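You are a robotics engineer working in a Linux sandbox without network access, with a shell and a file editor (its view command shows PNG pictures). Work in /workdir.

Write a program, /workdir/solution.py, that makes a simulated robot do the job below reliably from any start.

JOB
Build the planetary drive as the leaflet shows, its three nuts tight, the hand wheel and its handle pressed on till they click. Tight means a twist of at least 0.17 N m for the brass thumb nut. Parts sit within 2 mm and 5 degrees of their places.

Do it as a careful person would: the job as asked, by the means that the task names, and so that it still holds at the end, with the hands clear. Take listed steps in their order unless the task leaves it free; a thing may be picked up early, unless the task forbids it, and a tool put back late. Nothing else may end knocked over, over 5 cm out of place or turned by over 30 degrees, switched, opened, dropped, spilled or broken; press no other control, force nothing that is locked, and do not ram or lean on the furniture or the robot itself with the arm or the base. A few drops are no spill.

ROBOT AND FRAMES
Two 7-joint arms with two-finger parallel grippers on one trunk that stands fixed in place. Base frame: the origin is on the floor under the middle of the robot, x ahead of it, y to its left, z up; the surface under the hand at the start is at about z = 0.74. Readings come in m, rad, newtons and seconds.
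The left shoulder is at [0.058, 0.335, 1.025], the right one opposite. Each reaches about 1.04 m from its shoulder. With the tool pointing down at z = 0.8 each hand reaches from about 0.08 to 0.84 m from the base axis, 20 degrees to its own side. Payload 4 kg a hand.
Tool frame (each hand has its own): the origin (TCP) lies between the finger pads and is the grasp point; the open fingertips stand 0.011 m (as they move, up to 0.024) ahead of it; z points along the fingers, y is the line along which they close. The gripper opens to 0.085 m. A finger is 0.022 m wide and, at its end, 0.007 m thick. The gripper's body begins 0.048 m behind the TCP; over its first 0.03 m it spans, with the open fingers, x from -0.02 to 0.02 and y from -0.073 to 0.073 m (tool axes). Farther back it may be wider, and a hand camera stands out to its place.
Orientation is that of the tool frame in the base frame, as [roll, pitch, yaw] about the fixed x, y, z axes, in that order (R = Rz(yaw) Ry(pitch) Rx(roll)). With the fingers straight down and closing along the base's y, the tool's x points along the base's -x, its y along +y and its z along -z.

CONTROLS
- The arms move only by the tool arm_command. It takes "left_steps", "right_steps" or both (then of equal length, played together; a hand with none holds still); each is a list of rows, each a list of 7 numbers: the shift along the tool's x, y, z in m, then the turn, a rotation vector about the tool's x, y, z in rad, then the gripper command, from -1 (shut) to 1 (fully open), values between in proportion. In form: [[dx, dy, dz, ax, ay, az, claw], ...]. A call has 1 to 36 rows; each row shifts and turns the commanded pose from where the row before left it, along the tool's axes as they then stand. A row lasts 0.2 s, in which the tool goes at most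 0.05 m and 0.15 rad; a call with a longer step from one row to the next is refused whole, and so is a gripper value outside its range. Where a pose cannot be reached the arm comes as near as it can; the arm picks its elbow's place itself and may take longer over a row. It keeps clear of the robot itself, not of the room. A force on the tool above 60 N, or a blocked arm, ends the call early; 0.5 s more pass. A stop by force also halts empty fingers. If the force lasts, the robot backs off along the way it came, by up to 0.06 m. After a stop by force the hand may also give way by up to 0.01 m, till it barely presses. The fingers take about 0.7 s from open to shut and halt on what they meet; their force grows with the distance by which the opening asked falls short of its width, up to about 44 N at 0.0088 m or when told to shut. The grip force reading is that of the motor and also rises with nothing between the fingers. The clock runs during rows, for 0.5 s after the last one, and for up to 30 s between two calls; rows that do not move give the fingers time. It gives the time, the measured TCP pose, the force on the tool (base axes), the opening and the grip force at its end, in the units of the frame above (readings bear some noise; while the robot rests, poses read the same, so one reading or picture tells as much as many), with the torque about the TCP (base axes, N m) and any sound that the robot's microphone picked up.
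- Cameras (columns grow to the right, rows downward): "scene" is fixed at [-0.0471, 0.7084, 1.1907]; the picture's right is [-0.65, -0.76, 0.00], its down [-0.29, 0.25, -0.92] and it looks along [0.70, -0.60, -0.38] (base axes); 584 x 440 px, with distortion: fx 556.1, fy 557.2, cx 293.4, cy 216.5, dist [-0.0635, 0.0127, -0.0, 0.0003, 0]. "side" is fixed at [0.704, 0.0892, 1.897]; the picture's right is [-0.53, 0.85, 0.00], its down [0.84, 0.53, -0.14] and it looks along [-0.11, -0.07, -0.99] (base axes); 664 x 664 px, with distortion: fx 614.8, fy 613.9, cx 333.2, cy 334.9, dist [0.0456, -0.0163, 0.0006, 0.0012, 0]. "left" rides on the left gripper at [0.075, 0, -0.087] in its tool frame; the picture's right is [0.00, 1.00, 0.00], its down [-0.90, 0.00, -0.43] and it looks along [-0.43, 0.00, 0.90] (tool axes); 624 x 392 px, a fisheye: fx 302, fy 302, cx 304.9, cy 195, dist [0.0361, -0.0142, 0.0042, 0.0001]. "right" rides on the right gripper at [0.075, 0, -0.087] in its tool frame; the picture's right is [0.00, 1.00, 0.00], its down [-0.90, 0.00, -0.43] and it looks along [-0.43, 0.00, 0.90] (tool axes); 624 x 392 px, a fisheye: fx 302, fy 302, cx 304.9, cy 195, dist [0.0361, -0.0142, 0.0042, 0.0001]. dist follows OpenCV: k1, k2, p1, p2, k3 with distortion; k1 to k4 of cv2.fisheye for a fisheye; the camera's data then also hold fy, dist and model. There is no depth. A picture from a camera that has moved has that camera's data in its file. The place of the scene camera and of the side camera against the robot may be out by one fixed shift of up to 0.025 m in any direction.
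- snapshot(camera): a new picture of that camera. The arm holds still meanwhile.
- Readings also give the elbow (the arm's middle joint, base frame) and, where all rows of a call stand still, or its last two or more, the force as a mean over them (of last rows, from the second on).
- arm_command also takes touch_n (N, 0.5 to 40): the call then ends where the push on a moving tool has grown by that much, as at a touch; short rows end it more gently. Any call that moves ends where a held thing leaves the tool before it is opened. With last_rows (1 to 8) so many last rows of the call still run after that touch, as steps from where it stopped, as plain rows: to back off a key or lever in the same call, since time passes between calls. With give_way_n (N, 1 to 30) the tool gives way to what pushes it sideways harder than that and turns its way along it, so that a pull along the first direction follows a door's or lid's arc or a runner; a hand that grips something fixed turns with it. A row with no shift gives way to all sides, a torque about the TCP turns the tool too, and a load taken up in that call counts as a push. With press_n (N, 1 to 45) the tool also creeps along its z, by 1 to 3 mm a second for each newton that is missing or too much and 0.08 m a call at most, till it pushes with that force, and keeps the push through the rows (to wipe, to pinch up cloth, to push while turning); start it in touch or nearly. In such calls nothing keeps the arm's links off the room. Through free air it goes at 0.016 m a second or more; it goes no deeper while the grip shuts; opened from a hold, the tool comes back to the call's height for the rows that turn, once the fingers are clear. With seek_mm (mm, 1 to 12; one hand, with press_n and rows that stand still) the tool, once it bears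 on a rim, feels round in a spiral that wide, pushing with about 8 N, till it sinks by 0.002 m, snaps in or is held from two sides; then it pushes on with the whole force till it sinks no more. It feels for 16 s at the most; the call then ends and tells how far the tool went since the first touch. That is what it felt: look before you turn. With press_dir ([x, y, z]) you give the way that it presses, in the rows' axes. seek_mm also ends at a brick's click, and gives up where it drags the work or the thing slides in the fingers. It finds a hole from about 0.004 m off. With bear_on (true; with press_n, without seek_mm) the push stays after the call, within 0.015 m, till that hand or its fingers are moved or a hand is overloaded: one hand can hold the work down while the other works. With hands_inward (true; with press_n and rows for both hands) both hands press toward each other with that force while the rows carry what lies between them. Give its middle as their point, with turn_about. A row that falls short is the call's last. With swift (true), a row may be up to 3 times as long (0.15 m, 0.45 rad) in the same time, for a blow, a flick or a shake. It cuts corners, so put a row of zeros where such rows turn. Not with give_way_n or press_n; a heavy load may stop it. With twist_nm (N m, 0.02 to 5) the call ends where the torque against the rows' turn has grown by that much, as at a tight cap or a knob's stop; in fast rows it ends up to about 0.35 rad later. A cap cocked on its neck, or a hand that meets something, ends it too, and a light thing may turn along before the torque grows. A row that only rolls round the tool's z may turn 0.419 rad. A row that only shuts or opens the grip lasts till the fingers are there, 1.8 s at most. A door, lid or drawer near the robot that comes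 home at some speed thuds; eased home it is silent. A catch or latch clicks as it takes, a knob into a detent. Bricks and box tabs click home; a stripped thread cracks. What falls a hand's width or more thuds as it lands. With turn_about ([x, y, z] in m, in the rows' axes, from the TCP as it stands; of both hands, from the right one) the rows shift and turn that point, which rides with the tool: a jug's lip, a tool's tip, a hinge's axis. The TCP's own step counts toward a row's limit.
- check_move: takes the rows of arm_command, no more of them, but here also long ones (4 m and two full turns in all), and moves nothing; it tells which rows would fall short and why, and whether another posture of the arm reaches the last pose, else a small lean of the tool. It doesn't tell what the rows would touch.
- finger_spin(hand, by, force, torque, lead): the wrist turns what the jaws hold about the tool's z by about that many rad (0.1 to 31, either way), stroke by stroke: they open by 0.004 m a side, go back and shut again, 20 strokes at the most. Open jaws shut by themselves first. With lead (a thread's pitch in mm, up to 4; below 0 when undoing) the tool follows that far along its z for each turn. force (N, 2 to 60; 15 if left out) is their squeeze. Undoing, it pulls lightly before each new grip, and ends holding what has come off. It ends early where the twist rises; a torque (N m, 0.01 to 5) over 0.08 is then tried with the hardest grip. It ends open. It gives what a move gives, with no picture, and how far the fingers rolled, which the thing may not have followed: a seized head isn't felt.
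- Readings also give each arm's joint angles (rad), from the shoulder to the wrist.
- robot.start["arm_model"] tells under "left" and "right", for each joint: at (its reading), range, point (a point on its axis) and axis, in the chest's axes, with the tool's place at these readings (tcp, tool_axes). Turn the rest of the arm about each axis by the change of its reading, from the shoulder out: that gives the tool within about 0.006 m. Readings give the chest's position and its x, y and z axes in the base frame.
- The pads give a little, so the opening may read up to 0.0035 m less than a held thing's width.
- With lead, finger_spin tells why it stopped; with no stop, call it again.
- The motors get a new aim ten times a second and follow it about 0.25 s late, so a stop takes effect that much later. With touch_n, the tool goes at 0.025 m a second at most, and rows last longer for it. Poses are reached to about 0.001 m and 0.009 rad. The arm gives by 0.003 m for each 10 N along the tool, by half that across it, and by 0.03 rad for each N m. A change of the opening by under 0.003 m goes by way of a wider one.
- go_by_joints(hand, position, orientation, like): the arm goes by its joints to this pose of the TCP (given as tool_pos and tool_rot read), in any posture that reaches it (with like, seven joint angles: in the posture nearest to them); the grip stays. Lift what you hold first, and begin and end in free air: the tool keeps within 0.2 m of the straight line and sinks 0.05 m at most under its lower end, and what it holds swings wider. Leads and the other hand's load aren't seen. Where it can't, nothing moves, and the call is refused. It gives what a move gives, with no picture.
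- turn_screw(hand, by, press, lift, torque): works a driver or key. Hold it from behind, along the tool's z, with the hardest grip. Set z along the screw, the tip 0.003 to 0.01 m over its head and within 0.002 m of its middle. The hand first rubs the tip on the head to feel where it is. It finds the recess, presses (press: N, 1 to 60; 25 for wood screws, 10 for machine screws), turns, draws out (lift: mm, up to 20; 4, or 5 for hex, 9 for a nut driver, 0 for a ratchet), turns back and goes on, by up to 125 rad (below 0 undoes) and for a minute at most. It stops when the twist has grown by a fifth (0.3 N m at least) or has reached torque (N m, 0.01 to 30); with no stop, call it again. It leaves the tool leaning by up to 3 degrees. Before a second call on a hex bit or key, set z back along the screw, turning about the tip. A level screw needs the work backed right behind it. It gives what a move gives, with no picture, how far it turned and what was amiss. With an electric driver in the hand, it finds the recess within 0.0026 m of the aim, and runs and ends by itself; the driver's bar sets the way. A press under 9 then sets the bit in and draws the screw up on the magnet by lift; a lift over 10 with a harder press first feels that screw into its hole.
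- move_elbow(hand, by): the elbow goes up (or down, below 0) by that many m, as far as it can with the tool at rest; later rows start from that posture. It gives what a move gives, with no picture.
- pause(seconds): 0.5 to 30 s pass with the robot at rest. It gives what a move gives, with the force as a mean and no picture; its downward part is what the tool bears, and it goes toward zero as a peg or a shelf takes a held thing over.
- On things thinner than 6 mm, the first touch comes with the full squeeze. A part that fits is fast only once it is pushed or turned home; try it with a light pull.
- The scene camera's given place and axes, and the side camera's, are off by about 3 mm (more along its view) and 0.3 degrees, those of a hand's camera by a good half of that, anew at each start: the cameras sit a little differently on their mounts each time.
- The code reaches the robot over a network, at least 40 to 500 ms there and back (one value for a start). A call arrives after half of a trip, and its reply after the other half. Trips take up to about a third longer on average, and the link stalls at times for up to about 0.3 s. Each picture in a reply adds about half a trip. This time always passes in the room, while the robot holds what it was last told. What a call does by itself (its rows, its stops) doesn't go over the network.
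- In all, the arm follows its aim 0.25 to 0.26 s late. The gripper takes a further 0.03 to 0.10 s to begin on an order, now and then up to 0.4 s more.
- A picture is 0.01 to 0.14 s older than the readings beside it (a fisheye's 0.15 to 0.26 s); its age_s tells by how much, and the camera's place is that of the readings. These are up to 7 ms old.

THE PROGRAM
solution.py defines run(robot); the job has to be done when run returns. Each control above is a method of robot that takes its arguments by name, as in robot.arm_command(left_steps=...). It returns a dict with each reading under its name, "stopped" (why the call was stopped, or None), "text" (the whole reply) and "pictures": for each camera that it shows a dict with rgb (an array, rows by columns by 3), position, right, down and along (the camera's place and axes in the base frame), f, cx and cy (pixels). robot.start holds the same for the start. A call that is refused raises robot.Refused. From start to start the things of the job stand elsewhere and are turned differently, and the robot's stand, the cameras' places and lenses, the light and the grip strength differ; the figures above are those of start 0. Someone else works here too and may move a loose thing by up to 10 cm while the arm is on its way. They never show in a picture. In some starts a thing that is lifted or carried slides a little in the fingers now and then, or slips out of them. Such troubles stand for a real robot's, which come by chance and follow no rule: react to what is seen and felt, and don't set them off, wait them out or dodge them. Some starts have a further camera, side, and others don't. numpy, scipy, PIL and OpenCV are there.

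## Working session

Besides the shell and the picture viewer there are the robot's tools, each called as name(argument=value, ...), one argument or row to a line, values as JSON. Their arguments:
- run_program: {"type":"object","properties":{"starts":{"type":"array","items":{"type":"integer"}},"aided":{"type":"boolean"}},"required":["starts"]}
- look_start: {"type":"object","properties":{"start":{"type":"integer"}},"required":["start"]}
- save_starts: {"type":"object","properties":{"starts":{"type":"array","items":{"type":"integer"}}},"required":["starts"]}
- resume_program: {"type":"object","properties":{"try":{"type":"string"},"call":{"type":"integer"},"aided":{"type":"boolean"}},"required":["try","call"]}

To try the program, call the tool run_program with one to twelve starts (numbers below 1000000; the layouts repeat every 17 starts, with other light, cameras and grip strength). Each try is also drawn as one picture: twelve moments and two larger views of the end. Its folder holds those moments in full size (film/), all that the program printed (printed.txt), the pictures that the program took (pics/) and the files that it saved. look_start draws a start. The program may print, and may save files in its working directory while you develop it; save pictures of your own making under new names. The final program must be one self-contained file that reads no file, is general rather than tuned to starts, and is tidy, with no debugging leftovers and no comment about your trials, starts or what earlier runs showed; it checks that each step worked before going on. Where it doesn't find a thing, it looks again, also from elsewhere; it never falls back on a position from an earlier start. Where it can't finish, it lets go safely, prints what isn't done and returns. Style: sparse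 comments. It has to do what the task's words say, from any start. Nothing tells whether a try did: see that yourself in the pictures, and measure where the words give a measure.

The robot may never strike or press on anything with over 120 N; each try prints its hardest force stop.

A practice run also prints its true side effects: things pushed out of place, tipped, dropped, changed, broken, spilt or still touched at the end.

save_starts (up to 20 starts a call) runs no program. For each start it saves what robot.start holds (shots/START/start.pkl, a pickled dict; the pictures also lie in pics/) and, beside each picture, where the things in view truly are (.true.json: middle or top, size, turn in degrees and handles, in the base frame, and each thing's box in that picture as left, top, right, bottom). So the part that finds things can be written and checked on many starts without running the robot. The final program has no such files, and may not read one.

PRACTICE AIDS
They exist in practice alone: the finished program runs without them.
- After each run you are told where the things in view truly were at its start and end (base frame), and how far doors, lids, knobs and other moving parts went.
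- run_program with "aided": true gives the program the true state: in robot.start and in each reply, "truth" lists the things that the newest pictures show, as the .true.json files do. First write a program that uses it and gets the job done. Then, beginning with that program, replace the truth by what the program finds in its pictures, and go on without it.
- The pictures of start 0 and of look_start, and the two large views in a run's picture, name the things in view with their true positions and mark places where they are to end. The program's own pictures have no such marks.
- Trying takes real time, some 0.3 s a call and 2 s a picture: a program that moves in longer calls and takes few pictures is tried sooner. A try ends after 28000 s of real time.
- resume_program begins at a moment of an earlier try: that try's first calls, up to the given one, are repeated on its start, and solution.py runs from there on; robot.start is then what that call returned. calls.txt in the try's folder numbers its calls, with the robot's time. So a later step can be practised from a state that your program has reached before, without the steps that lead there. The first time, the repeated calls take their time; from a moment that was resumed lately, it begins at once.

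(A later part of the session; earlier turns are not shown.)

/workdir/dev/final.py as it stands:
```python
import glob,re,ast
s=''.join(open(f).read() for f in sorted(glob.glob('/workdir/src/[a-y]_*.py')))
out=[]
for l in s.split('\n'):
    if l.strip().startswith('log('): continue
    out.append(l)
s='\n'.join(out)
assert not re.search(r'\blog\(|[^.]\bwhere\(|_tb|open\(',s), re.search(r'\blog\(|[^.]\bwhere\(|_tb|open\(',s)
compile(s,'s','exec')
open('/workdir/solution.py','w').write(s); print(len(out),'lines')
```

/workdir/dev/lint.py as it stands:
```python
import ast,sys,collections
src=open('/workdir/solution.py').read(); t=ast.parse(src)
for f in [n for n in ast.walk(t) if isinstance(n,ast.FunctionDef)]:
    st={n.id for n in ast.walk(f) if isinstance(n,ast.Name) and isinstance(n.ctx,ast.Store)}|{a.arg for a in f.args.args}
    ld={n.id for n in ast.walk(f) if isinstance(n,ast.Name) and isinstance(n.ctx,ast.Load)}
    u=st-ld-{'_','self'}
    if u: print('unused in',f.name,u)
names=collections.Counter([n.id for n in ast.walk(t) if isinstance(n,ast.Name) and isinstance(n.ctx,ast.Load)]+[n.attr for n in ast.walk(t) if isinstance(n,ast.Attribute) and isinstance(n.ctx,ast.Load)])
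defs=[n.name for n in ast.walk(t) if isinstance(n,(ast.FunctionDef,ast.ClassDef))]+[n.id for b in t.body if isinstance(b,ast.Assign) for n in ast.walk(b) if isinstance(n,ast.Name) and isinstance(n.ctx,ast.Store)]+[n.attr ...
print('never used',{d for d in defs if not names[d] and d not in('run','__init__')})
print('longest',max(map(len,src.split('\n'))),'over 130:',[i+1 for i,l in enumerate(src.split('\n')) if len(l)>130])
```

```bash
cd /workdir; python dev/final.py; python dev/lint.py; diff solution.py bak/final_049.py; cp solution.py bak/final_051.py; rm -rf bak/src_051; cp -r src bak/src_051; df -h /workdir | tail -1; ls runs | tail -5
```

```text
2155 lines
unused in hides {'eye'}
unused in edges {'eye'}
never used set()
longest 129 over 130: []
1683,1685c1683
<         # The pads meet only the handle's cap, so it may sit cocked between them.
<         roll = 0.1 if part.kind == 'handle' else 0.002
<         free = fit_in_hand(part.shape, view, max(fixed, moved, key=lambda f: f[1])[0], [1, 0.5, 1, roll, 0.03, spin])
---
>         free = fit_in_hand(part.shape, view, max(fixed, moved, key=lambda f: f[1])[0], [1, 0.5, 1, 0.002, 0.03, spin])
/dev/vda        252G   10G   72G  13% /
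049_start194
049_start195
049_start196
050_start119
050_start52
```

run_program(
  starts=[197,198,199,300,301,302,303,304,305,306,307,308],
)

```text
start 197: the program ran to its end; ended at 1073 s after 616 calls; force stops 0; side effects: none; picture: runs/051_start197/film.png
truly, at the start (base frame, m): ball bearing middle [0.522, -0.008, 0.744], turned 99.0 degrees; ball bearing middle [0.576, -0.297, 0.744], turned 95.0 degrees; pulley carrier middle [0.552, 0.234, 0.758], turned 74.0 degrees; sun carrier middle [0.654, -0.097, 0.761], turned 1.0 degrees; ring gear middle [0.463, 0.407, 0.752], turned -93.0 degrees; planet gear middle [0.467, -0.048, 0.749], turned -79.0 degrees; planet gear middle [0.763, -0.03, 0.749], turned 37.0 degrees; planet gear middle [0.971, -0.217, 0.749], turned -173.0 degrees; ring gear middle [0.73, 0.248, 0.752], turned 153.0 degrees; planet gear middle [0.458, 0.013, 0.749], turned -170.0 degrees; planet gear middle [0.465, 0.146, 0.749], turned 20.0 degrees; planet gear middle [0.534, -0.133, 0.749], turned 62.0 degrees; sun gear middle [0.606, -0.222, 0.765], turned 38.0 degrees; bearing bridge middle [0.723, 0.466, 0.746], turned -3.0 degrees; brass thumb nut middle [0.737, -0.344, 0.747], turned -1.0 degrees; brass thumb nut middle [0.663, -0.181, 0.747], turned 144.0 degrees
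truly, at the end (base frame, m): ball bearing middle [0.616, 0.09, 0.827], turned 105.0 degrees; ball bearing middle [0.615, 0.09, 0.753], turned 98.0 degrees; pulley carrier middle [0.618, 0.084, 0.769], turned 29.0 degrees; sun carrier middle [0.619, 0.084, 0.791], turned 29.0 degrees; ring gear middle [0.624, 0.09, 0.808], turned -90.0 degrees; planet gear middle [0.63, 0.116, 0.779], turned -104.0 degrees; planet gear middle [0.585, 0.09, 0.804], turned 46.0 degrees; planet gear middle [0.63, 0.064, 0.804], turned 164.0 degrees; ring gear middle [0.611, 0.083, 0.783], turned 150.0 degrees; planet gear middle [0.63, 0.064, 0.779], turned 166.0 degrees; planet gear middle [0.63, 0.116, 0.804], turned 73.0 degrees; planet gear middle [0.585, 0.091, 0.779], turned 16.0 degrees; sun gear middle [0.616, 0.09, 0.82], turned 92.0 degrees; bearing bridge middle [0.608, 0.104, 0.827], turned 30.0 degrees; brass thumb nut middle [0.584, 0.036, 0.835], turned 10.0 degrees; brass thumb nut middle [0.584, 0.144, 0.835], turned 135.0 degrees
planet: the planet is not where it was
The drive is built.

start 198: the program ran to its end; ended at 1498 s after 746 calls; force stops 0; side effects: none; picture: runs/051_start198/film.png
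truly, at the start (base frame, m): ball bearing middle [0.616, -0.226, 0.744], turned 104.0 degrees; ball bearing middle [0.567, 0.016, 0.744], turned -140.0 degrees; pulley carrier middle [0.422, 0.418, 0.758], turned 163.0 degrees; sun carrier middle [0.77, -0.294, 0.761], turned -103.0 degrees; ring gear middle [0.397, 0.12, 0.752], turned 20.0 degrees; planet gear middle [0.545, -0.162, 0.749], turned 176.0 degrees; planet gear middle [0.605, -0.372, 0.749], turned -54.0 degrees; planet gear middle [0.53, -0.256, 0.749], turned 164.0 degrees; ring gear middle [0.678, 0.29, 0.752], turned 161.0 degrees; planet gear middle [0.74, 0.078, 0.749], turned 60.0 degrees; planet gear middle [0.457, -0.22, 0.749], turned -76.0 degrees; planet gear middle [0.425, -0.016, 0.749], turned -86.0 degrees; sun gear middle [0.723, -0.169, 0.765], turned -115.0 degrees; bearing bridge middle [0.582, 0.489, 0.746], turned 175.0 degrees; brass thumb nut middle [0.521, -0.035, 0.747], turned 175.0 degrees; brass thumb nut middle [0.787, -0.207, 0.747], turned 45.0 degrees
truly, at the end (base frame, m): ball bearing middle [0.615, 0.09, 0.753], turned 107.0 degrees; ball bearing middle [0.616, 0.09, 0.827], turned -139.0 degrees; pulley carrier middle [0.619, 0.096, 0.769], turned 151.0 degrees; sun carrier middle [0.608, 0.09, 0.791], turned -90.0 degrees; ring gear middle [0.61, 0.098, 0.783], turned 30.0 degrees; planet gear middle [0.63, 0.116, 0.779], turned 169.0 degrees; planet gear middle [0.586, 0.09, 0.804], turned 105.0 degrees; ring gear middle [0.611, 0.083, 0.808], turned 150.0 degrees; planet gear middle [0.63, 0.116, 0.804], turned 15.0 degrees; planet gear middle [0.586, 0.089, 0.779], turned -134.0 degrees; planet gear middle [0.631, 0.064, 0.779], turned -166.0 degrees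; sun gear middle [0.616, 0.09, 0.82], turned -28.0 degrees; bearing bridge middle [0.608, 0.077, 0.827], turned 150.0 degrees; brass thumb nut middle [0.677, 0.09, 0.835], turned 155.0 degrees; brass thumb nut middle [0.584, 0.037, 0.835], turned 20.0 degrees; brass thumb nut middle [0.584, 0.144, 0.835], turned 71.0 degrees
pulley carrier: the left hand was stopped: stopped in row 11 (left hand): the held thing left the tool; the commanded pose is now the measured one
sun carrier: the sun carrier is not where it was
bearing: the bearing is not where it was
handle: the right hand was stopped: stopped in row 15 (right hand): the held thing left the tool; the commanded pose is now the measured one
The drive is built.

start 199: the program ran to its end; ended at 1147 s after 664 calls; force stops 0; side effects: none; picture: runs/051_start199/film.png
truly, at the start (base frame, m): ball bearing middle [0.794, -0.361, 0.744], turned -141.0 degrees; ball bearing middle [0.615, -0.208, 0.744], turned 67.0 degrees; pulley carrier middle [0.387, 0.431, 0.758], turned 154.0 degrees; sun carrier middle [0.623, -0.074, 0.761], turned 93.0 degrees; ring gear middle [0.535, 0.225, 0.752], turned 86.0 degrees; planet gear middle [0.781, -0.113, 0.749], turned 128.0 degrees; planet gear middle [0.391, -0.117, 0.749], turned 3.0 degrees; planet gear middle [0.463, 0.02, 0.749], turned -157.0 degrees; ring gear middle [0.724, 0.232, 0.752], turned 55.0 degrees; planet gear middle [0.756, 0.062, 0.749], turned -24.0 degrees; planet gear middle [0.463, 0.105, 0.749], turned -93.0 degrees; planet gear middle [0.77, -0.26, 0.749], turned -176.0 degrees; sun gear middle [0.538, -0.131, 0.765], turned -142.0 degrees; bearing bridge middle [0.617, 0.431, 0.746], turned -2.0 degrees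; brass thumb nut middle [0.559, -0.22, 0.747], turned -19.0 degrees; brass thumb nut middle [0.529, -0.023, 0.747], turned -122.0 degrees
truly, at the end (base frame, m): ball bearing middle [0.615, 0.04, 0.827], turned -144.0 degrees; ball bearing middle [0.615, 0.04, 0.753], turned 58.0 degrees; pulley carrier middle [0.618, 0.046, 0.769], turned 150.0 degrees; sun carrier middle [0.619, 0.046, 0.791], turned 150.0 degrees; ring gear middle [0.61, 0.048, 0.808], turned 30.0 degrees; planet gear middle [0.585, 0.04, 0.804], turned 42.0 degrees; planet gear middle [0.585, 0.04, 0.779], turned -17.0 degrees; planet gear middle [0.63, 0.065, 0.779], turned -164.0 degrees; ring gear middle [0.611, 0.048, 0.783], turned 30.0 degrees; planet gear middle [0.63, 0.014, 0.804], turned -17.0 degrees; planet gear middle [0.63, 0.014, 0.779], turned -133.0 degrees; planet gear middle [0.63, 0.066, 0.804], turned 165.0 degrees; sun gear middle [0.615, 0.04, 0.82], turned -116.0 degrees; bearing bridge middle [0.607, 0.053, 0.827], turned 30.0 degrees; brass thumb nut middle [0.677, 0.04, 0.835], turned -41.0 degrees; brass thumb nut middle [0.584, 0.094, 0.835], turned -142.0 degrees
planet: the planet does not mesh
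planet: the planet does not mesh
The drive is built.

start 300: the program ran to its end; ended at 1100 s after 585 calls; force stops 0; side effects: none; picture: runs/051_start300/film.png
truly, at the start (base frame, m): ball bearing middle [0.616, -0.226, 0.744], turned 104.0 degrees; ball bearing middle [0.567, 0.016, 0.744], turned -140.0 degrees; pulley carrier middle [0.422, 0.418, 0.758], turned 163.0 degrees; sun carrier middle [0.77, -0.294, 0.761], turned -103.0 degrees; ring gear middle [0.397, 0.12, 0.752], turned 20.0 degrees; planet gear middle [0.545, -0.162, 0.749], turned 176.0 degrees; planet gear middle [0.605, -0.372, 0.749], turned -54.0 degrees; planet gear middle [0.53, -0.256, 0.749], turned 164.0 degrees; ring gear middle [0.678, 0.29, 0.752], turned 161.0 degrees; planet gear middle [0.74, 0.078, 0.749], turned 60.0 degrees; planet gear middle [0.457, -0.22, 0.749], turned -76.0 degrees; planet gear middle [0.425, -0.016, 0.749], turned -86.0 degrees; sun gear middle [0.723, -0.169, 0.765], turned -115.0 degrees; bearing bridge middle [0.582, 0.489, 0.746], turned 175.0 degrees; brass thumb nut middle [0.521, -0.035, 0.747], turned 175.0 degrees; brass thumb nut middle [0.787, -0.207, 0.747], turned 45.0 degrees
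truly, at the end (base frame, m): ball bearing middle [0.615, 0.09, 0.753], turned 104.0 degrees; ball bearing middle [0.616, 0.09, 0.827], turned -134.0 degrees; pulley carrier middle [0.619, 0.096, 0.769], turned 148.0 degrees; sun carrier middle [0.608, 0.09, 0.791], turned -91.0 degrees; ring gear middle [0.611, 0.097, 0.783], turned 30.0 degrees; planet gear middle [0.585, 0.091, 0.779], turned 165.0 degrees; planet gear middle [0.63, 0.064, 0.804], turned -135.0 degrees; planet gear middle [0.585, 0.09, 0.804], turned 134.0 degrees; ring gear middle [0.611, 0.083, 0.808], turned 150.0 degrees; planet gear middle [0.63, 0.116, 0.804], turned 46.0 degrees; planet gear middle [0.629, 0.064, 0.779], turned -47.0 degrees; planet gear middle [0.631, 0.116, 0.779], turned -104.0 degrees; sun gear middle [0.616, 0.09, 0.82], turned -92.0 degrees; bearing bridge middle [0.608, 0.077, 0.827], turned 150.0 degrees; brass thumb nut middle [0.677, 0.09, 0.835], turned 150.0 degrees; brass thumb nut middle [0.584, 0.037, 0.835], turned 22.0 degrees
planet: the planet is not where it was
bearing: the bearing is not where it was
The drive is built.

start 301: the program ran to its end; ended at 1193 s after 600 calls; force stops 0; side effects: none; picture: runs/051_start301/film.png
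truly, at the start (base frame, m): ball bearing middle [0.794, -0.361, 0.744], turned -141.0 degrees; ball bearing middle [0.615, -0.208, 0.744], turned 67.0 degrees; pulley carrier middle [0.387, 0.431, 0.758], turned 154.0 degrees; sun carrier middle [0.623, -0.074, 0.761], turned 93.0 degrees; ring gear middle [0.535, 0.225, 0.752], turned 86.0 degrees; planet gear middle [0.781, -0.113, 0.749], turned 128.0 degrees; planet gear middle [0.391, -0.117, 0.749], turned 3.0 degrees; planet gear middle [0.463, 0.02, 0.749], turned -157.0 degrees; ring gear middle [0.724, 0.232, 0.752], turned 55.0 degrees; planet gear middle [0.756, 0.062, 0.749], turned -24.0 degrees; planet gear middle [0.463, 0.105, 0.749], turned -93.0 degrees; planet gear middle [0.77, -0.26, 0.749], turned -176.0 degrees; sun gear middle [0.538, -0.131, 0.765], turned -142.0 degrees; bearing bridge middle [0.617, 0.431, 0.746], turned -2.0 degrees; brass thumb nut middle [0.559, -0.22, 0.747], turned -19.0 degrees; brass thumb nut middle [0.529, -0.023, 0.747], turned -122.0 degrees
truly, at the end (base frame, m): ball bearing middle [0.615, 0.04, 0.827], turned -134.0 degrees; ball bearing middle [0.615, 0.04, 0.753], turned 67.0 degrees; pulley carrier middle [0.618, 0.046, 0.769], turned 149.0 degrees; sun carrier middle [0.618, 0.046, 0.791], turned 151.0 degrees; ring gear middle [0.611, 0.047, 0.808], turned 30.0 degrees; planet gear middle [0.585, 0.039, 0.804], turned 164.0 degrees; planet gear middle [0.63, 0.014, 0.779], turned -44.0 degrees; planet gear middle [0.63, 0.066, 0.779], turned 166.0 degrees; ring gear middle [0.611, 0.047, 0.783], turned 30.0 degrees; planet gear middle [0.63, 0.014, 0.804], turned -76.0 degrees; planet gear middle [0.584, 0.04, 0.779], turned -133.0 degrees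; planet gear middle [0.63, 0.066, 0.804], turned 135.0 degrees; sun gear middle [0.615, 0.04, 0.82], turned -56.0 degrees; bearing bridge middle [0.607, 0.053, 0.827], turned 30.0 degrees; brass thumb nut middle [0.584, -0.013, 0.835], turned -36.0 degrees; brass thumb nut middle [0.584, 0.094, 0.835], turned -138.0 degrees
sun carrier: the sun carrier is not where it was
The drive is built.

start 302: the program ran to its end; ended at 1187 s after 647 calls; force stops 0; side effects: none; picture: runs/051_start302/film.png
truly, at the start (base frame, m): ball bearing middle [0.495, -0.151, 0.744], turned -14.0 degrees; ball bearing middle [0.628, -0.134, 0.744], turned -114.0 degrees; pulley carrier middle [0.541, 0.385, 0.758], turned 97.0 degrees; sun carrier middle [0.731, -0.205, 0.761], turned 117.0 degrees; ring gear middle [0.549, 0.245, 0.752], turned -34.0 degrees; planet gear middle [0.496, -0.024, 0.749], turned -80.0 degrees; planet gear middle [0.71, -0.105, 0.749], turned -99.0 degrees; planet gear middle [0.719, -0.461, 0.749], turned -7.0 degrees; ring gear middle [0.723, 0.192, 0.752], turned -96.0 degrees; planet gear middle [0.679, 0.081, 0.749], turned -55.0 degrees; planet gear middle [0.611, -0.246, 0.749], turned -85.0 degrees; planet gear middle [0.578, -0.454, 0.749], turned -16.0 degrees; sun gear middle [0.72, -0.292, 0.765], turned -6.0 degrees; bearing bridge middle [0.851, 0.398, 0.746], turned 75.0 degrees; brass thumb nut middle [0.591, -0.181, 0.747], turned 85.0 degrees; brass thumb nut middle [0.722, -0.042, 0.747], turned -33.0 degrees
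truly, at the end (base frame, m): ball bearing middle [0.615, -0.01, 0.827], turned -14.0 degrees; ball bearing middle [0.615, -0.01, 0.753], turned -115.0 degrees; pulley carrier middle [0.619, -0.016, 0.769], turned 31.0 degrees; sun carrier middle [0.619, -0.003, 0.791], turned 151.0 degrees; ring gear middle [0.624, -0.009, 0.808], turned -90.0 degrees; planet gear middle [0.63, 0.017, 0.779], turned -106.0 degrees; planet gear middle [0.631, -0.035, 0.779], turned -77.0 degrees; planet gear middle [0.631, -0.035, 0.804], turned 17.0 degrees; ring gear middle [0.624, -0.01, 0.783], turned -90.0 degrees; planet gear middle [0.586, -0.01, 0.779], turned -75.0 degrees; planet gear middle [0.586, -0.01, 0.804], turned -44.0 degrees; planet gear middle [0.63, 0.017, 0.804], turned -44.0 degrees; sun gear middle [0.615, -0.01, 0.82], turned -32.0 degrees; bearing bridge middle [0.608, 0.004, 0.827], turned 30.0 degrees; brass thumb nut middle [0.677, -0.01, 0.835], turned 67.0 degrees; brass thumb nut middle [0.584, 0.044, 0.835], turned -51.0 degrees
planet: the planet does not mesh
The drive is built.

start 303: the program ran to its end; ended at 1261 s after 700 calls; force stops 0; side effects: none; picture: runs/051_start303/film.png
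truly, at the start (base frame, m): ball bearing middle [0.458, -0.113, 0.744], turned -46.0 degrees; ball bearing middle [0.671, -0.114, 0.744], turned -48.0 degrees; pulley carrier middle [0.543, 0.412, 0.758], turned 90.0 degrees; sun carrier middle [0.49, 0.059, 0.761], turned -21.0 degrees; ring gear middle [0.56, 0.199, 0.752], turned -8.0 degrees; planet gear middle [0.758, -0.252, 0.749], turned 132.0 degrees; planet gear middle [0.399, -0.156, 0.749], turned -157.0 degrees; planet gear middle [0.601, -0.366, 0.749], turned -132.0 degrees; ring gear middle [0.759, 0.199, 0.752], turned 19.0 degrees; planet gear middle [0.743, -0.185, 0.749], turned -17.0 degrees; planet gear middle [0.805, -0.005, 0.749], turned 65.0 degrees; planet gear middle [0.957, -0.286, 0.749], turned -134.0 degrees; sun gear middle [0.659, -0.445, 0.765], turned 10.0 degrees; bearing bridge middle [0.809, 0.375, 0.746], turned 0.0 degrees; brass thumb nut middle [0.847, -0.232, 0.747], turned -166.0 degrees; brass thumb nut middle [0.742, 0.065, 0.747], turned 12.0 degrees
truly, at the end (base frame, m): ball bearing middle [0.665, -0.01, 0.753], turned -44.0 degrees; ball bearing middle [0.665, -0.01, 0.827], turned -48.0 degrees; pulley carrier middle [0.669, -0.016, 0.769], turned 31.0 degrees; sun carrier middle [0.669, -0.016, 0.791], turned 30.0 degrees; ring gear middle [0.661, -0.003, 0.808], turned 30.0 degrees; planet gear middle [0.68, -0.035, 0.779], turned -106.0 degrees; planet gear middle [0.679, 0.016, 0.779], turned 165.0 degrees; planet gear middle [0.635, -0.01, 0.779], turned -165.0 degrees; ring gear middle [0.66, -0.003, 0.783], turned 30.0 degrees; planet gear middle [0.68, 0.016, 0.804], turned -16.0 degrees; planet gear middle [0.635, -0.01, 0.804], turned 15.0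 degrees; planet gear middle [0.68, -0.036, 0.804], turned -135.0 degrees; sun gear middle [0.665, -0.01, 0.82], turned -3.0 degrees; bearing bridge middle [0.657, 0.003, 0.827], turned 30.0 degrees; brass thumb nut middle [0.634, -0.064, 0.835], turned 170.0 degrees; brass thumb nut middle [0.634, 0.044, 0.835], turned -5.0 degrees
ring: the ring is not where it was
The drive is built.

start 304: the program ran to its end; ended at 1116 s after 576 calls; force stops 0; side effects: none; picture: runs/051_start304/film.png
truly, at the start (base frame, m): ball bearing middle [0.359, -0.061, 0.744], turned -145.0 degrees; ball bearing middle [0.692, -0.405, 0.744], turned 11.0 degrees; pulley carrier middle [0.567, 0.334, 0.758], turned 125.0 degrees; sun carrier middle [0.664, -0.111, 0.761], turned -170.0 degrees; ring gear middle [0.578, 0.175, 0.752], turned -90.0 degrees; planet gear middle [0.453, 0.147, 0.749], turned -164.0 degrees; planet gear middle [0.529, -0.28, 0.749], turned 70.0 degrees; planet gear middle [0.429, -0.049, 0.749], turned 176.0 degrees; ring gear middle [0.73, 0.192, 0.752], turned -80.0 degrees; planet gear middle [0.97, -0.207, 0.749], turned -113.0 degrees; planet gear middle [0.523, -0.148, 0.749], turned -105.0 degrees; planet gear middle [0.754, -0.048, 0.749], turned -69.0 degrees; sun gear middle [0.705, -0.227, 0.765], turned -77.0 degrees; bearing bridge middle [0.755, 0.374, 0.746], turned -61.0 degrees; brass thumb nut middle [0.74, 0.046, 0.747], turned -36.0 degrees; brass thumb nut middle [0.751, -0.373, 0.747], turned 144.0 degrees
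truly, at the end (base frame, m): ball bearing middle [0.615, -0.009, 0.827], turned -142.0 degrees; ball bearing middle [0.615, -0.01, 0.753], turned 11.0 degrees; pulley carrier middle [0.619, -0.003, 0.769], turned 151.0 degrees; sun carrier middle [0.619, -0.003, 0.791], turned 152.0 degrees; ring gear middle [0.624, -0.01, 0.808], turned -90.0 degrees; planet gear middle [0.631, -0.036, 0.779], turned -168.0 degrees; planet gear middle [0.586, -0.01, 0.779], turned 165.0 degrees; ring gear middle [0.623, -0.01, 0.783], turned -90.0 degrees; planet gear middle [0.631, -0.035, 0.804], turned -109.0 degrees; planet gear middle [0.63, 0.016, 0.779], turned -105.0 degrees; planet gear middle [0.586, -0.01, 0.804], turned -139.0 degrees; sun gear middle [0.615, -0.01, 0.82], turned -84.0 degrees; bearing bridge middle [0.631, -0.01, 0.827], turned -90.0 degrees; brass thumb nut middle [0.677, -0.01, 0.835], turned -56.0 degrees; brass thumb nut middle [0.584, -0.063, 0.835], turned 163.0 degrees; brass thumb nut middle [0.584, 0.044, 0.835], turned 105.0 degrees
planet: the planet does not mesh
The drive is built.

start 305: the program ran to its end; ended at 1113 s after 611 calls; force stops 0; side effects: none; picture: runs/051_start305/film.png
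truly, at the start (base frame, m): ball bearing middle [0.507, -0.092, 0.744], turned -141.0 degrees; ball bearing middle [0.723, -0.243, 0.744], turned -65.0 degrees; pulley carrier middle [0.559, 0.502, 0.758], turned 113.0 degrees; sun carrier middle [0.682, -0.064, 0.761], turned 10.0 degrees; ring gear middle [0.492, 0.292, 0.752], turned -34.0 degrees; planet gear middle [0.499, 0.109, 0.749], turned 72.0 degrees; planet gear middle [0.779, -0.036, 0.749], turned -55.0 degrees; planet gear middle [0.605, -0.026, 0.749], turned 96.0 degrees; ring gear middle [0.702, 0.267, 0.752], turned 124.0 degrees; planet gear middle [0.415, -0.196, 0.749], turned 139.0 degrees; planet gear middle [0.569, -0.098, 0.749], turned -38.0 degrees; planet gear middle [0.398, -0.114, 0.749], turned -136.0 degrees; sun gear middle [0.819, -0.261, 0.765], turned 63.0 degrees; bearing bridge middle [0.869, 0.415, 0.746], turned -93.0 degrees; brass thumb nut middle [0.732, 0.145, 0.747], turned -112.0 degrees; brass thumb nut middle [0.587, -0.32, 0.747], turned -122.0 degrees
truly, at the end (base frame, m): ball bearing middle [0.615, 0.09, 0.753], turned -140.0 degrees; ball bearing middle [0.615, 0.091, 0.827], turned -57.0 degrees; pulley carrier middle [0.619, 0.084, 0.769], turned 29.0 degrees; sun carrier middle [0.619, 0.085, 0.791], turned 32.0 degrees; ring gear middle [0.611, 0.098, 0.808], turned 30.0 degrees; planet gear middle [0.63, 0.065, 0.779], turned -17.0 degrees; planet gear middle [0.631, 0.066, 0.804], turned -17.0 degrees; planet gear middle [0.629, 0.117, 0.804], turned 132.0 degrees; ring gear middle [0.611, 0.083, 0.783], turned 150.0 degrees; planet gear middle [0.585, 0.091, 0.779], turned 104.0 degrees; planet gear middle [0.63, 0.117, 0.779], turned -46.0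 degrees; planet gear middle [0.585, 0.09, 0.804], turned -167.0 degrees; sun gear middle [0.615, 0.091, 0.82], turned 35.0 degrees; bearing bridge middle [0.63, 0.09, 0.827], turned -90.0 degrees; brass thumb nut middle [0.677, 0.09, 0.835], turned -133.0 degrees; brass thumb nut middle [0.584, 0.144, 0.835], turned -115.0 degrees
bridge: the left hand was stopped: stopped in row 3 (left hand): the held thing left the tool; the commanded pose is now the measured one
bearing: the right hand was stopped: stopped in row 9 (right hand): the held thing left the tool; the commanded pose is now the measured one
The drive is built.

start 306: the program ran to its end; ended at 1277 s after 713 calls; force stops 0; side effects: none; picture: runs/051_start306/film.png
truly, at the start (base frame, m): ball bearing middle [0.509, -0.032, 0.744], turned 148.0 degrees; ball bearing middle [0.714, -0.407, 0.744], turned -123.0 degrees; pulley carrier middle [0.525, 0.461, 0.758], turned 170.0 degrees; sun carrier middle [0.763, -0.18, 0.761], turned 162.0 degrees; ring gear middle [0.53, 0.214, 0.752], turned -14.0 degrees; planet gear middle [0.553, -0.172, 0.749], turned 59.0 degrees; planet gear middle [0.497, 0.077, 0.749], turned 150.0 degrees; planet gear middle [0.507, -0.287, 0.749], turned 26.0 degrees; ring gear middle [0.726, 0.253, 0.752], turned -69.0 degrees; planet gear middle [0.559, 0.098, 0.749], turned -92.0 degrees; planet gear middle [0.794, 0.051, 0.749], turned 85.0 degrees; planet gear middle [0.568, -0.364, 0.749], turned -60.0 degrees; sun gear middle [0.636, -0.25, 0.765], turned -54.0 degrees; bearing bridge middle [0.66, 0.44, 0.746], turned 94.0 degrees; brass thumb nut middle [0.93, -0.317, 0.747], turned 83.0 degrees; brass thumb nut middle [0.84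, -0.241, 0.747], turned -47.0 degrees
truly, at the end (base frame, m): ball bearing middle [0.665, 0.04, 0.753], turned 149.0 degrees; ball bearing middle [0.665, 0.04, 0.827], turned -123.0 degrees; pulley carrier middle [0.668, 0.047, 0.769], turned 150.0 degrees; sun carrier middle [0.669, 0.047, 0.791], turned 150.0 degrees; ring gear middle [0.673, 0.04, 0.808], turned -90.0 degrees; planet gear middle [0.679, 0.015, 0.779], turned 45.0 degrees; planet gear middle [0.635, 0.041, 0.779], turned 135.0 degrees; planet gear middle [0.635, 0.04, 0.804], turned 43.0 degrees; ring gear middle [0.673, 0.04, 0.783], turned -90.0 degrees; planet gear middle [0.679, 0.066, 0.779], turned -105.0 degrees; planet gear middle [0.68, 0.014, 0.804], turned 135.0 degrees; planet gear middle [0.68, 0.066, 0.804], turned -45.0 degrees; sun gear middle [0.665, 0.04, 0.82], turned -60.0 degrees; bearing bridge middle [0.657, 0.054, 0.827], turned 30.0 degrees; brass thumb nut middle [0.634, -0.014, 0.835], turned 48.0 degrees; brass thumb nut middle [0.634, 0.094, 0.835], turned -39.0 degrees
handle: the handle does not go into its place
The drive is built.

start 307: the program ran to its end; ended at 1127 s after 655 calls; force stops 0; side effects: none; picture: runs/051_start307/film.png
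truly, at the start (base frame, m): ball bearing middle [0.734, -0.114, 0.744], turned -53.0 degrees; ball bearing middle [0.309, -0.272, 0.744], turned -156.0 degrees; pulley carrier middle [0.513, 0.395, 0.758], turned 99.0 degrees; sun carrier middle [0.714, 0.002, 0.761], turned -137.0 degrees; ring gear middle [0.516, 0.198, 0.752], turned 117.0 degrees; planet gear middle [0.8, -0.314, 0.749], turned -35.0 degrees; planet gear middle [0.797, -0.073, 0.749], turned 168.0 degrees; planet gear middle [0.569, -0.217, 0.749], turned -111.0 degrees; ring gear middle [0.729, 0.186, 0.752], turned -102.0 degrees; planet gear middle [0.48, -0.019, 0.749], turned 116.0 degrees; planet gear middle [0.503, -0.163, 0.749], turned 71.0 degrees; planet gear middle [0.706, -0.393, 0.749], turned 117.0 degrees; sun gear middle [0.679, -0.144, 0.765], turned 158.0 degrees; bearing bridge middle [0.816, 0.367, 0.746], turned -72.0 degrees; brass thumb nut middle [0.375, -0.273, 0.747], turned 55.0 degrees; brass thumb nut middle [0.917, -0.311, 0.747], turned 64.0 degrees
truly, at the end (base frame, m): ball bearing middle [0.615, -0.01, 0.827], turned -48.0 degrees; ball bearing middle [0.615, -0.01, 0.753], turned -156.0 degrees; pulley carrier middle [0.619, -0.016, 0.769], turned 31.0 degrees; sun carrier middle [0.607, -0.01, 0.791], turned -90.0 degrees; ring gear middle [0.611, -0.017, 0.808], turned 150.0 degrees; planet gear middle [0.585, -0.01, 0.804], turned 44.0 degrees; planet gear middle [0.63, -0.036, 0.804], turned 135.0 degrees; planet gear middle [0.63, -0.035, 0.779], turned -163.0 degrees; ring gear middle [0.624, -0.01, 0.783], turned -90.0 degrees; planet gear middle [0.63, 0.016, 0.779], turned 106.0 degrees; planet gear middle [0.585, -0.01, 0.779], turned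 19.0 degrees; planet gear middle [0.63, 0.016, 0.804], turned 134.0 degrees; sun gear middle [0.615, -0.01, 0.82], turned -179.0 degrees; bearing bridge middle [0.631, -0.01, 0.827], turned -90.0 degrees; brass thumb nut middle [0.677, -0.01, 0.835], turned 37.0 degrees; brass thumb nut middle [0.584, -0.064, 0.835], turned 14.0 degrees
The drive is built.

start 308: the program ran to its end; ended at 1443 s after 764 calls; force stops 0; side effects: none; picture: runs/051_start308/film.png
truly, at the start (base frame, m): ball bearing middle [0.589, -0.197, 0.744], turned 8.0 degrees; ball bearing middle [0.733, -0.198, 0.744], turned -12.0 degrees; pulley carrier middle [0.625, 0.462, 0.758], turned 67.0 degrees; sun carrier middle [0.528, 0.057, 0.761], turned -144.0 degrees; ring gear middle [0.501, 0.265, 0.752], turned 156.0 degrees; planet gear middle [0.645, -0.141, 0.749], turned -173.0 degrees; planet gear middle [0.538, -0.025, 0.749], turned 86.0 degrees; planet gear middle [0.807, -0.026, 0.749], turned 60.0 degrees; ring gear middle [0.735, 0.264, 0.752], turned 74.0 degrees; planet gear middle [0.762, 0.089, 0.749], turned 151.0 degrees; planet gear middle [0.822, 0.085, 0.749], turned -78.0 degrees; planet gear middle [0.633, -0.061, 0.749], turned -55.0 degrees; sun gear middle [0.745, -0.123, 0.765], turned 4.0 degrees; bearing bridge middle [0.768, 0.427, 0.746], turned -93.0 degrees; brass thumb nut middle [0.929, -0.265, 0.747], turned -153.0 degrees; brass thumb nut middle [0.496, -0.097, 0.747], turned 145.0 degrees
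truly, at the end (base frame, m): ball bearing middle [0.665, 0.04, 0.753], turned 11.0 degrees; ball bearing middle [0.666, 0.04, 0.827], turned 4.0 degrees; pulley carrier middle [0.669, 0.034, 0.769], turned 31.0 degrees; sun carrier middle [0.657, 0.04, 0.791], turned -90.0 degrees; ring gear middle [0.661, 0.033, 0.783], turned 150.0 degrees; planet gear middle [0.68, 0.067, 0.804], turned -136.0 degrees; planet gear middle [0.68, 0.066, 0.779], turned 77.0 degrees; planet gear middle [0.68, 0.014, 0.804], turned -16.0 degrees; ring gear middle [0.661, 0.047, 0.808], turned 30.0 degrees; planet gear middle [0.68, 0.014, 0.779], turned 165.0 degrees; planet gear middle [0.635, 0.04, 0.804], turned -135.0 degrees; planet gear middle [0.635, 0.04, 0.779], turned -72.0 degrees; sun gear middle [0.665, 0.04, 0.82], turned 33.0 degrees; bearing bridge middle [0.681, 0.04, 0.827], turned -90.0 degrees; brass thumb nut middle [0.634, -0.013, 0.835], turned -168.0 degrees; brass thumb nut middle [0.727, 0.04, 0.835], turned 133.0 degrees
ring: the ring is not where it was
nut: the nut has slipped out
The drive is built.
```

```bash
cd /workdir; python dev/endcheck2.py 051 2>&1 | tail -60; sed -n 1,80p dev/endcheck2.py
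```

```text
051_start197 (0.57) wheel [ 0.5  0.6 -0. ] yaw -0.1 (0.41) handle [0.5 0.5 0.8] (0.46) nuts z [0.9 0.7 1. ]
051_start198 (0.59) wheel [ 1.  -0.4  0. ] yaw 2.0 (0.49) handle [ 1.5 -0.5  0.3] (0.47) nuts z [0.4 0.4 0.7]
051_start199 (0.55) wheel [ 0.2 -0.5 -0.1] yaw 0.9 (0.52) handle [ 0.4 -0.6  0.6] (0.53) nuts z [0.8 0.8 1. ]
051_start300 (0.58) wheel [ 0.5  0.2 -1.1] yaw -2.6 (0.47) handle [-0.3  0.1 -0.5] (0.48) nuts z [-0.3 -0.5 -0.3]
051_start301 (0.56) wheel [ 0.1 -0.8 -0.4] yaw 1.0 (0.46) handle [ 0.4 -1.   0.1] (0.47) nuts z [0.1 0.2 0.3]
051_start302 (0.55) wheel [ 0.   0.1 -0.9] yaw -1.7 (0.43) handle [-0.4 -0.1 -0.2] (0.47) nuts z [ 0.1 -0.1  0.2]
051_start303 (0.60) wheel [ 0.2 -0.2 -0. ] yaw -1.8 (0.53) handle [-0.5 -0.4  0.5] (0.51) nuts z [0.4 0.4 0.5]
051_start304 (0.58) wheel [ 0.3  0.6 -0.8] yaw -1.1 (0.50) handle [ 0.1  0.3 -0.2] (0.49) nuts z [-0.6 -0.4 -0.1]
051_start305 (0.62) wheel [ 0.1  1.1 -0.4] yaw -0.2 (0.51) handle [ 0.1  0.9 -0. ] (0.46) nuts z [ 0.3 -0.1  0. ]
051_start306 (0.62) wheel [ 0.5  0.3 -0.2] yaw -1.2 (0.49) handle [0.2 0.3 0.4] (0.53) nuts z [0.5 0.3 0.6]
051_start307 (0.54) wheel [-0.1 -0.   0.2] yaw -0.6 (0.52) handle [-0.3 -0.1  0.8] (0.52) nuts z [0.8 0.7 1. ]
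051_start308 (0.60) wheel [ 0.7  0.2 -0.5] yaw -0.2 (0.43) handle [0.8 0.1 0.2] (0.48) nuts z [ 0.1 -0.   0.2]
# end state of clean runs from the last four hand pictures, mounts calibrated on the survey: endcheck2.py RUN
exec(open('/workdir/dev/case.py').read())
LOUD=False; ims=[]
for d in [x for a in sys.argv[1:] for x in sorted(glob.glob(f'/workdir/runs/{a}*'))]:
    D=d.split('/')[-1]
    names=[p.split('/')[-1][:-5] for p in sorted(glob.glob(d+'/pics/*.json'),key=lambda p:int(p.split('/')[-1].split('_')[0]))]
    names=[n for n in names if not n.startswith('000')]
    V=[pv(D,n) for n in names[-4:]]; side=names[-1].split('_')[1]
    tip=np.mean([v.tool[:3,3] for v in V],0)
    B=min((upright(x,y,TABLE) for x in (615,665) for y in (-10,40,90,140)),key=lambda T:apart(T[:3,3],tip))
    k=[i for i,n in enumerate(names) if n.endswith('right')][1]
    groups=[[pv(D,n) for n in names[k-8:k]],[pv(D,n) for n in names[k:k+8]]]
    B,mounts,sb=calibrate(groups,B)
    for v in V: v.mount=mounts[side=='right']
    W=B@upright(0,0,96.3,-np.pi/2); H=W@upright(WHEEL_PIN,0,12)
    T=search(SHAPES['disc'],V,W,1.5,np.arange(-9,10)*0.018,[(SHAPES['handle'],H)])[0]
    T,s=fit_pose(SHAPES['disc'],V,T,(1,1,2,0,0,0.1),others=[(SHAPES['handle'],H)])
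    H2,s2=fit_pose(SHAPES['handle'],V,search(SHAPES['handle'],V,H,3)[0],(1,1,2,0,0,0))
    nuts=[fit_pose(SHAPES['nut'],V,B@upright(*polar(STUD_CIRCLE,a)[:2],NUT_SEAT),(1,1,2,0,0,0))[0][2,3]-TABLE-NUT_SEAT for a in SPOKES]
    print(D,'(%.2f) wheel'%sb,np.round(T[:3,3]-W[:3,3],1),'yaw %.1f (%.2f)'%(np.degrees(yaw_of(inverse(W)@T)),s),'handle',np.round(H2[:3,3]-H[:3,3],1),'(%.2f)'%s2,'nuts z',np.round(nuts,1),flush=True)
    im=scene(V[-1],[],B[:3,3]+80*UP,190,330,False); cv2.putText(im,D[-3:],(4,16),0,0.55,(255,255,0),1); ims.append(im)
ims+=[ims[0]*0]*(-len(ims)%4)
Image.fromarray(np.vstack([np.hstack(ims[i:i+4]) for i in range(0,len(ims),4)])).save('/tmp/a.png')
```

View /tmp/a.png

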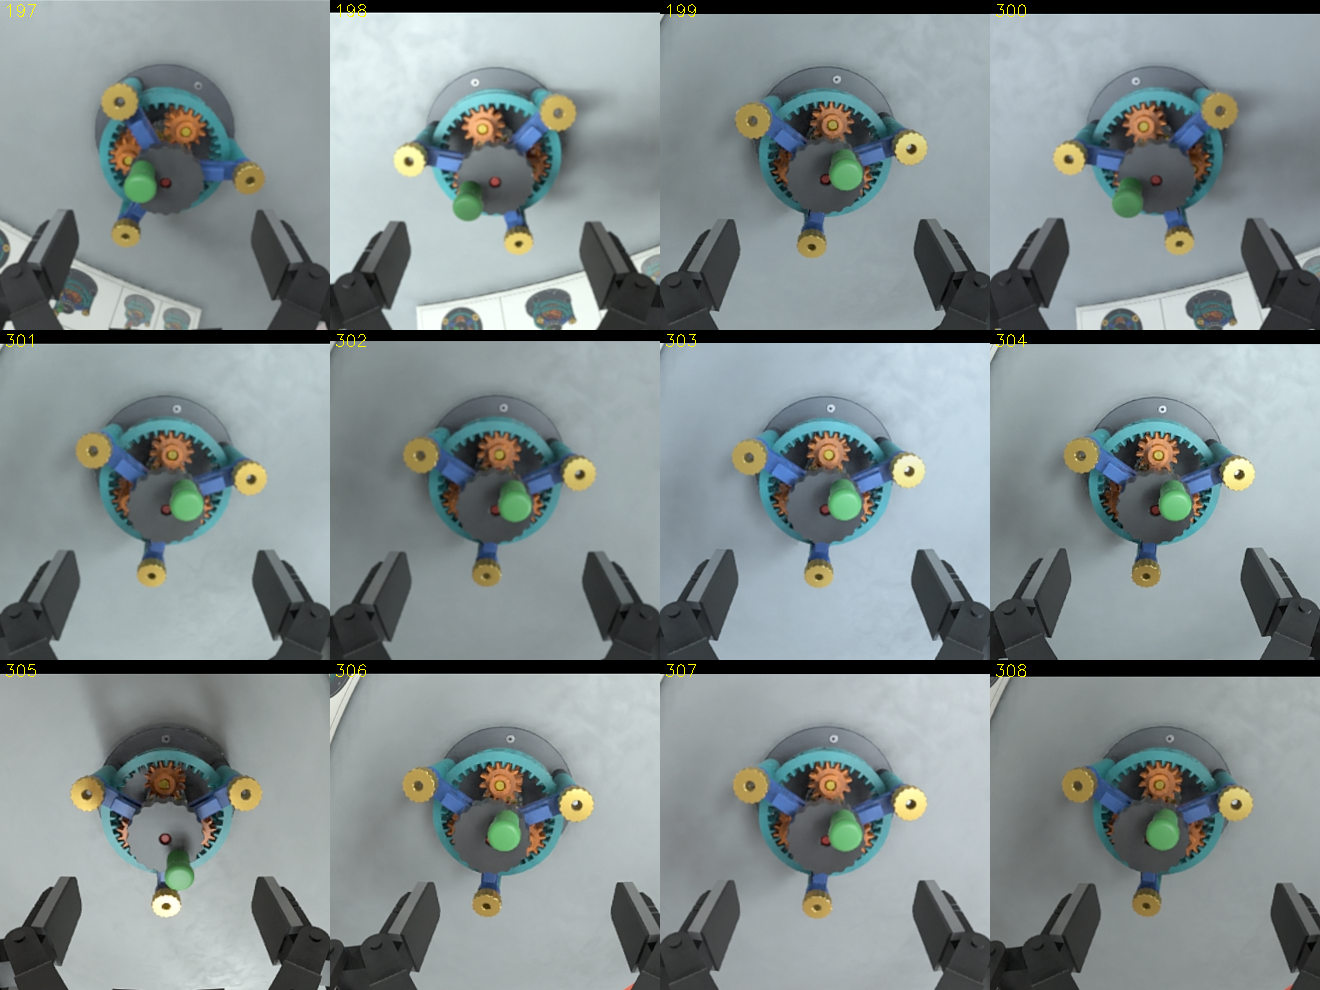

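```bash
cd /workdir; for s in 198 306 308 305; do echo == $s; grep -n -i -E "thud|click|crack|snap" runs/051_start$s/calls.txt | head -20; done; tail -60 runs/051_start306/calls.txt | cut -c1-220
```

```text
== 198
1:1 0.2 s snapshot
2:2 0.7 s snapshot
5:5 6.3 s snapshot
7:7 14.9 s snapshot
10:10 18.7 s snapshot
12:12 20.9 s snapshot
14:14 23.7 s snapshot
16:16 27.1 s snapshot
18:18 31.0 s snapshot
20:20 35.4 s snapshot
22:22 39.4 s snapshot
26:26 48.9 s snapshot
29:29 52.7 s snapshot
31:31 55.2 s snapshot
34:34 59.5 s snapshot
36:36 62.8 s snapshot
38:38 67.2 s snapshot
40:40 71.6 s snapshot
42:42 75.9 s snapshot
44:44 99.2 s snapshot
== 306
1:1 0.1 s snapshot
2:2 0.4 s snapshot
5:5 5.5 s snapshot
8:8 10.3 s snapshot
11:11 13.5 s snapshot
14:14 16.9 s snapshot
16:16 19.4 s snapshot
18:18 22.5 s snapshot
20:20 26.4 s snapshot
22:22 30.5 s snapshot
24:24 34.4 s snapshot
27:27 42.0 s snapshot
29:29 43.9 s snapshot
32:32 46.9 s snapshot
34:34 49.6 s snapshot
36:36 52.5 s snapshot
38:38 56.1 s snapshot
40:40 59.6 s snapshot
42:42 63.6 s snapshot
45:45 81.0 s snapshot
== 308
1:1 0.2 s snapshot
2:2 0.5 s snapshot
5:5 5.6 s snapshot
7:7 9.4 s snapshot
10:10 12.8 s snapshot
13:13 16.4 s snapshot
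15:15 19.1 s snapshot
17:17 22.1 s snapshot
19:19 26.2 s snapshot
21:21 29.8 s snapshot
23:23 33.5 s snapshot
26:26 41.3 s snapshot
28:28 43.5 s snapshot
31:31 47.0 s snapshot
33:33 49.6 s snapshot
35:35 52.7 s snapshot
37:37 56.3 s snapshot
39:39 60.4 s snapshot
41:41 64.1 s snapshot
43:43 81.9 s snapshot
== 305
1:1 0.1 s snapshot
2:2 0.3 s snapshot
5:5 5.7 s snapshot
7:7 9.5 s snapshot
9:9 11.4 s snapshot
11:11 13.0 s snapshot
13:13 15.2 s snapshot
15:15 18.1 s snapshot
17:17 21.8 s snapshot
19:19 25.2 s snapshot
21:21 28.7 s snapshot
24:24 36.3 s snapshot
26:26 38.2 s snapshot
28:28 40.3 s snapshot
30:30 42.1 s snapshot
32:32 45.0 s snapshot
34:34 48.9 s snapshot
36:36 52.4 s snapshot
38:38 56.3 s snapshot
40:40 72.0 s snapshot
654 1190.4 s arm_command
655 1191.7 s arm_command
656 1191.8 s snapshot
657 1193.6 s arm_command
658 1194.5 s arm_command
659 1195.3 s arm_command
660 1196.6 s arm_command
661 1197.7 s arm_command
662 1198.7 s arm_command
663 1201.8 s arm_command
664 1201.9 s snapshot
665 1203.1 s arm_command
666 1204.2 s arm_command
667 1205.1 s arm_command
668 1206.1 s arm_command
669 1207.0 s arm_command
670 1207.8 s arm_command
671 1209.4 s arm_command
672 1209.6 s check_move
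673 1212.7 s arm_command
674 1214.0 s arm_command
675 1215.0 s arm_command
676 1216.0 s arm_command
677 1217.3 s arm_command
678 1219.5 s arm_command
679 1220.8 s arm_command
680 1220.9 s snapshot
681 1224.3 s arm_command
682 1225.5 s arm_command
683 1225.7 s snapshot
684 1229.1 s arm_command
685 1229.2 s snapshot
686 1232.6 s arm_command
687 1232.8 s snapshot
688 1237.1 s arm_command
689 1237.3 s snapshot
690 1239.0 s arm_command
691 1239.9 s arm_command
692 1241.2 s arm_command
693 1242.4 s arm_command
694 1243.5 s arm_command
695 1246.6 s arm_command
696 1246.8 s snapshot
697 1247.8 s arm_command
698 1248.7 s arm_command
699 1250.5 s arm_command
700 1251.9 s arm_command
701 1253.0 s arm_command
702 1255.0 s arm_command
703 1255.2 s snapshot
704 1259.8 s arm_command
705 1260.0 s snapshot
706 1263.4 s arm_command
707 1263.5 s snapshot
708 1266.9 s arm_command
709 1267.1 s snapshot
710 1270.5 s arm_command
711 1270.6 s snapshot
712 1276.1 s arm_command
713 1277.4 s arm_command
```

```bash
cd /workdir; cat dev/sheet.py; ls runs/051_start306/pics/*.png | sort -t/ -k4 -n | tail -24 | xargs -n1 basename | tr '\n' ' '
```

```text
# contact sheet of a run's own pictures: sheet.py RUN call call ...
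import sys,glob,cv2,numpy as np
ims=[]
for n in sys.argv[2:]:
    f=glob.glob(f'/workdir/runs/{sys.argv[1]}/pics/{int(n):03d}_*.png')[0]
    im=cv2.imread(f)[:, 100:524]; cv2.putText(im,f.split('/')[-1][:-4],(4,16),0,0.55,(0,255,255),1); ims.append(im)
ims+=[ims[0]*0]*(-len(ims)%4)
cv2.imwrite('/tmp/a.png',np.vstack([np.hstack(ims[i:i+4]) for i in range(0,len(ims),4)]))
604_right.png 611_right.png 624_right.png 682_left.png 685_left.png 693_left.png 701_left.png 703_left.png 705_left.png 707_left.png 709_left.png 714_right.png 722_right.png 739_right.png 742_right.png 744_right.png 746_right.png 748_right.png 755_right.png 762_right.png 764_right.png 766_right.png 769_right.png 771_right.png 
```

```bash
cd /workdir; python dev/sheet.py 051_start306 701 703 709 714 722 739 742 748 755 762 766 771
```

```text
(no output)
```

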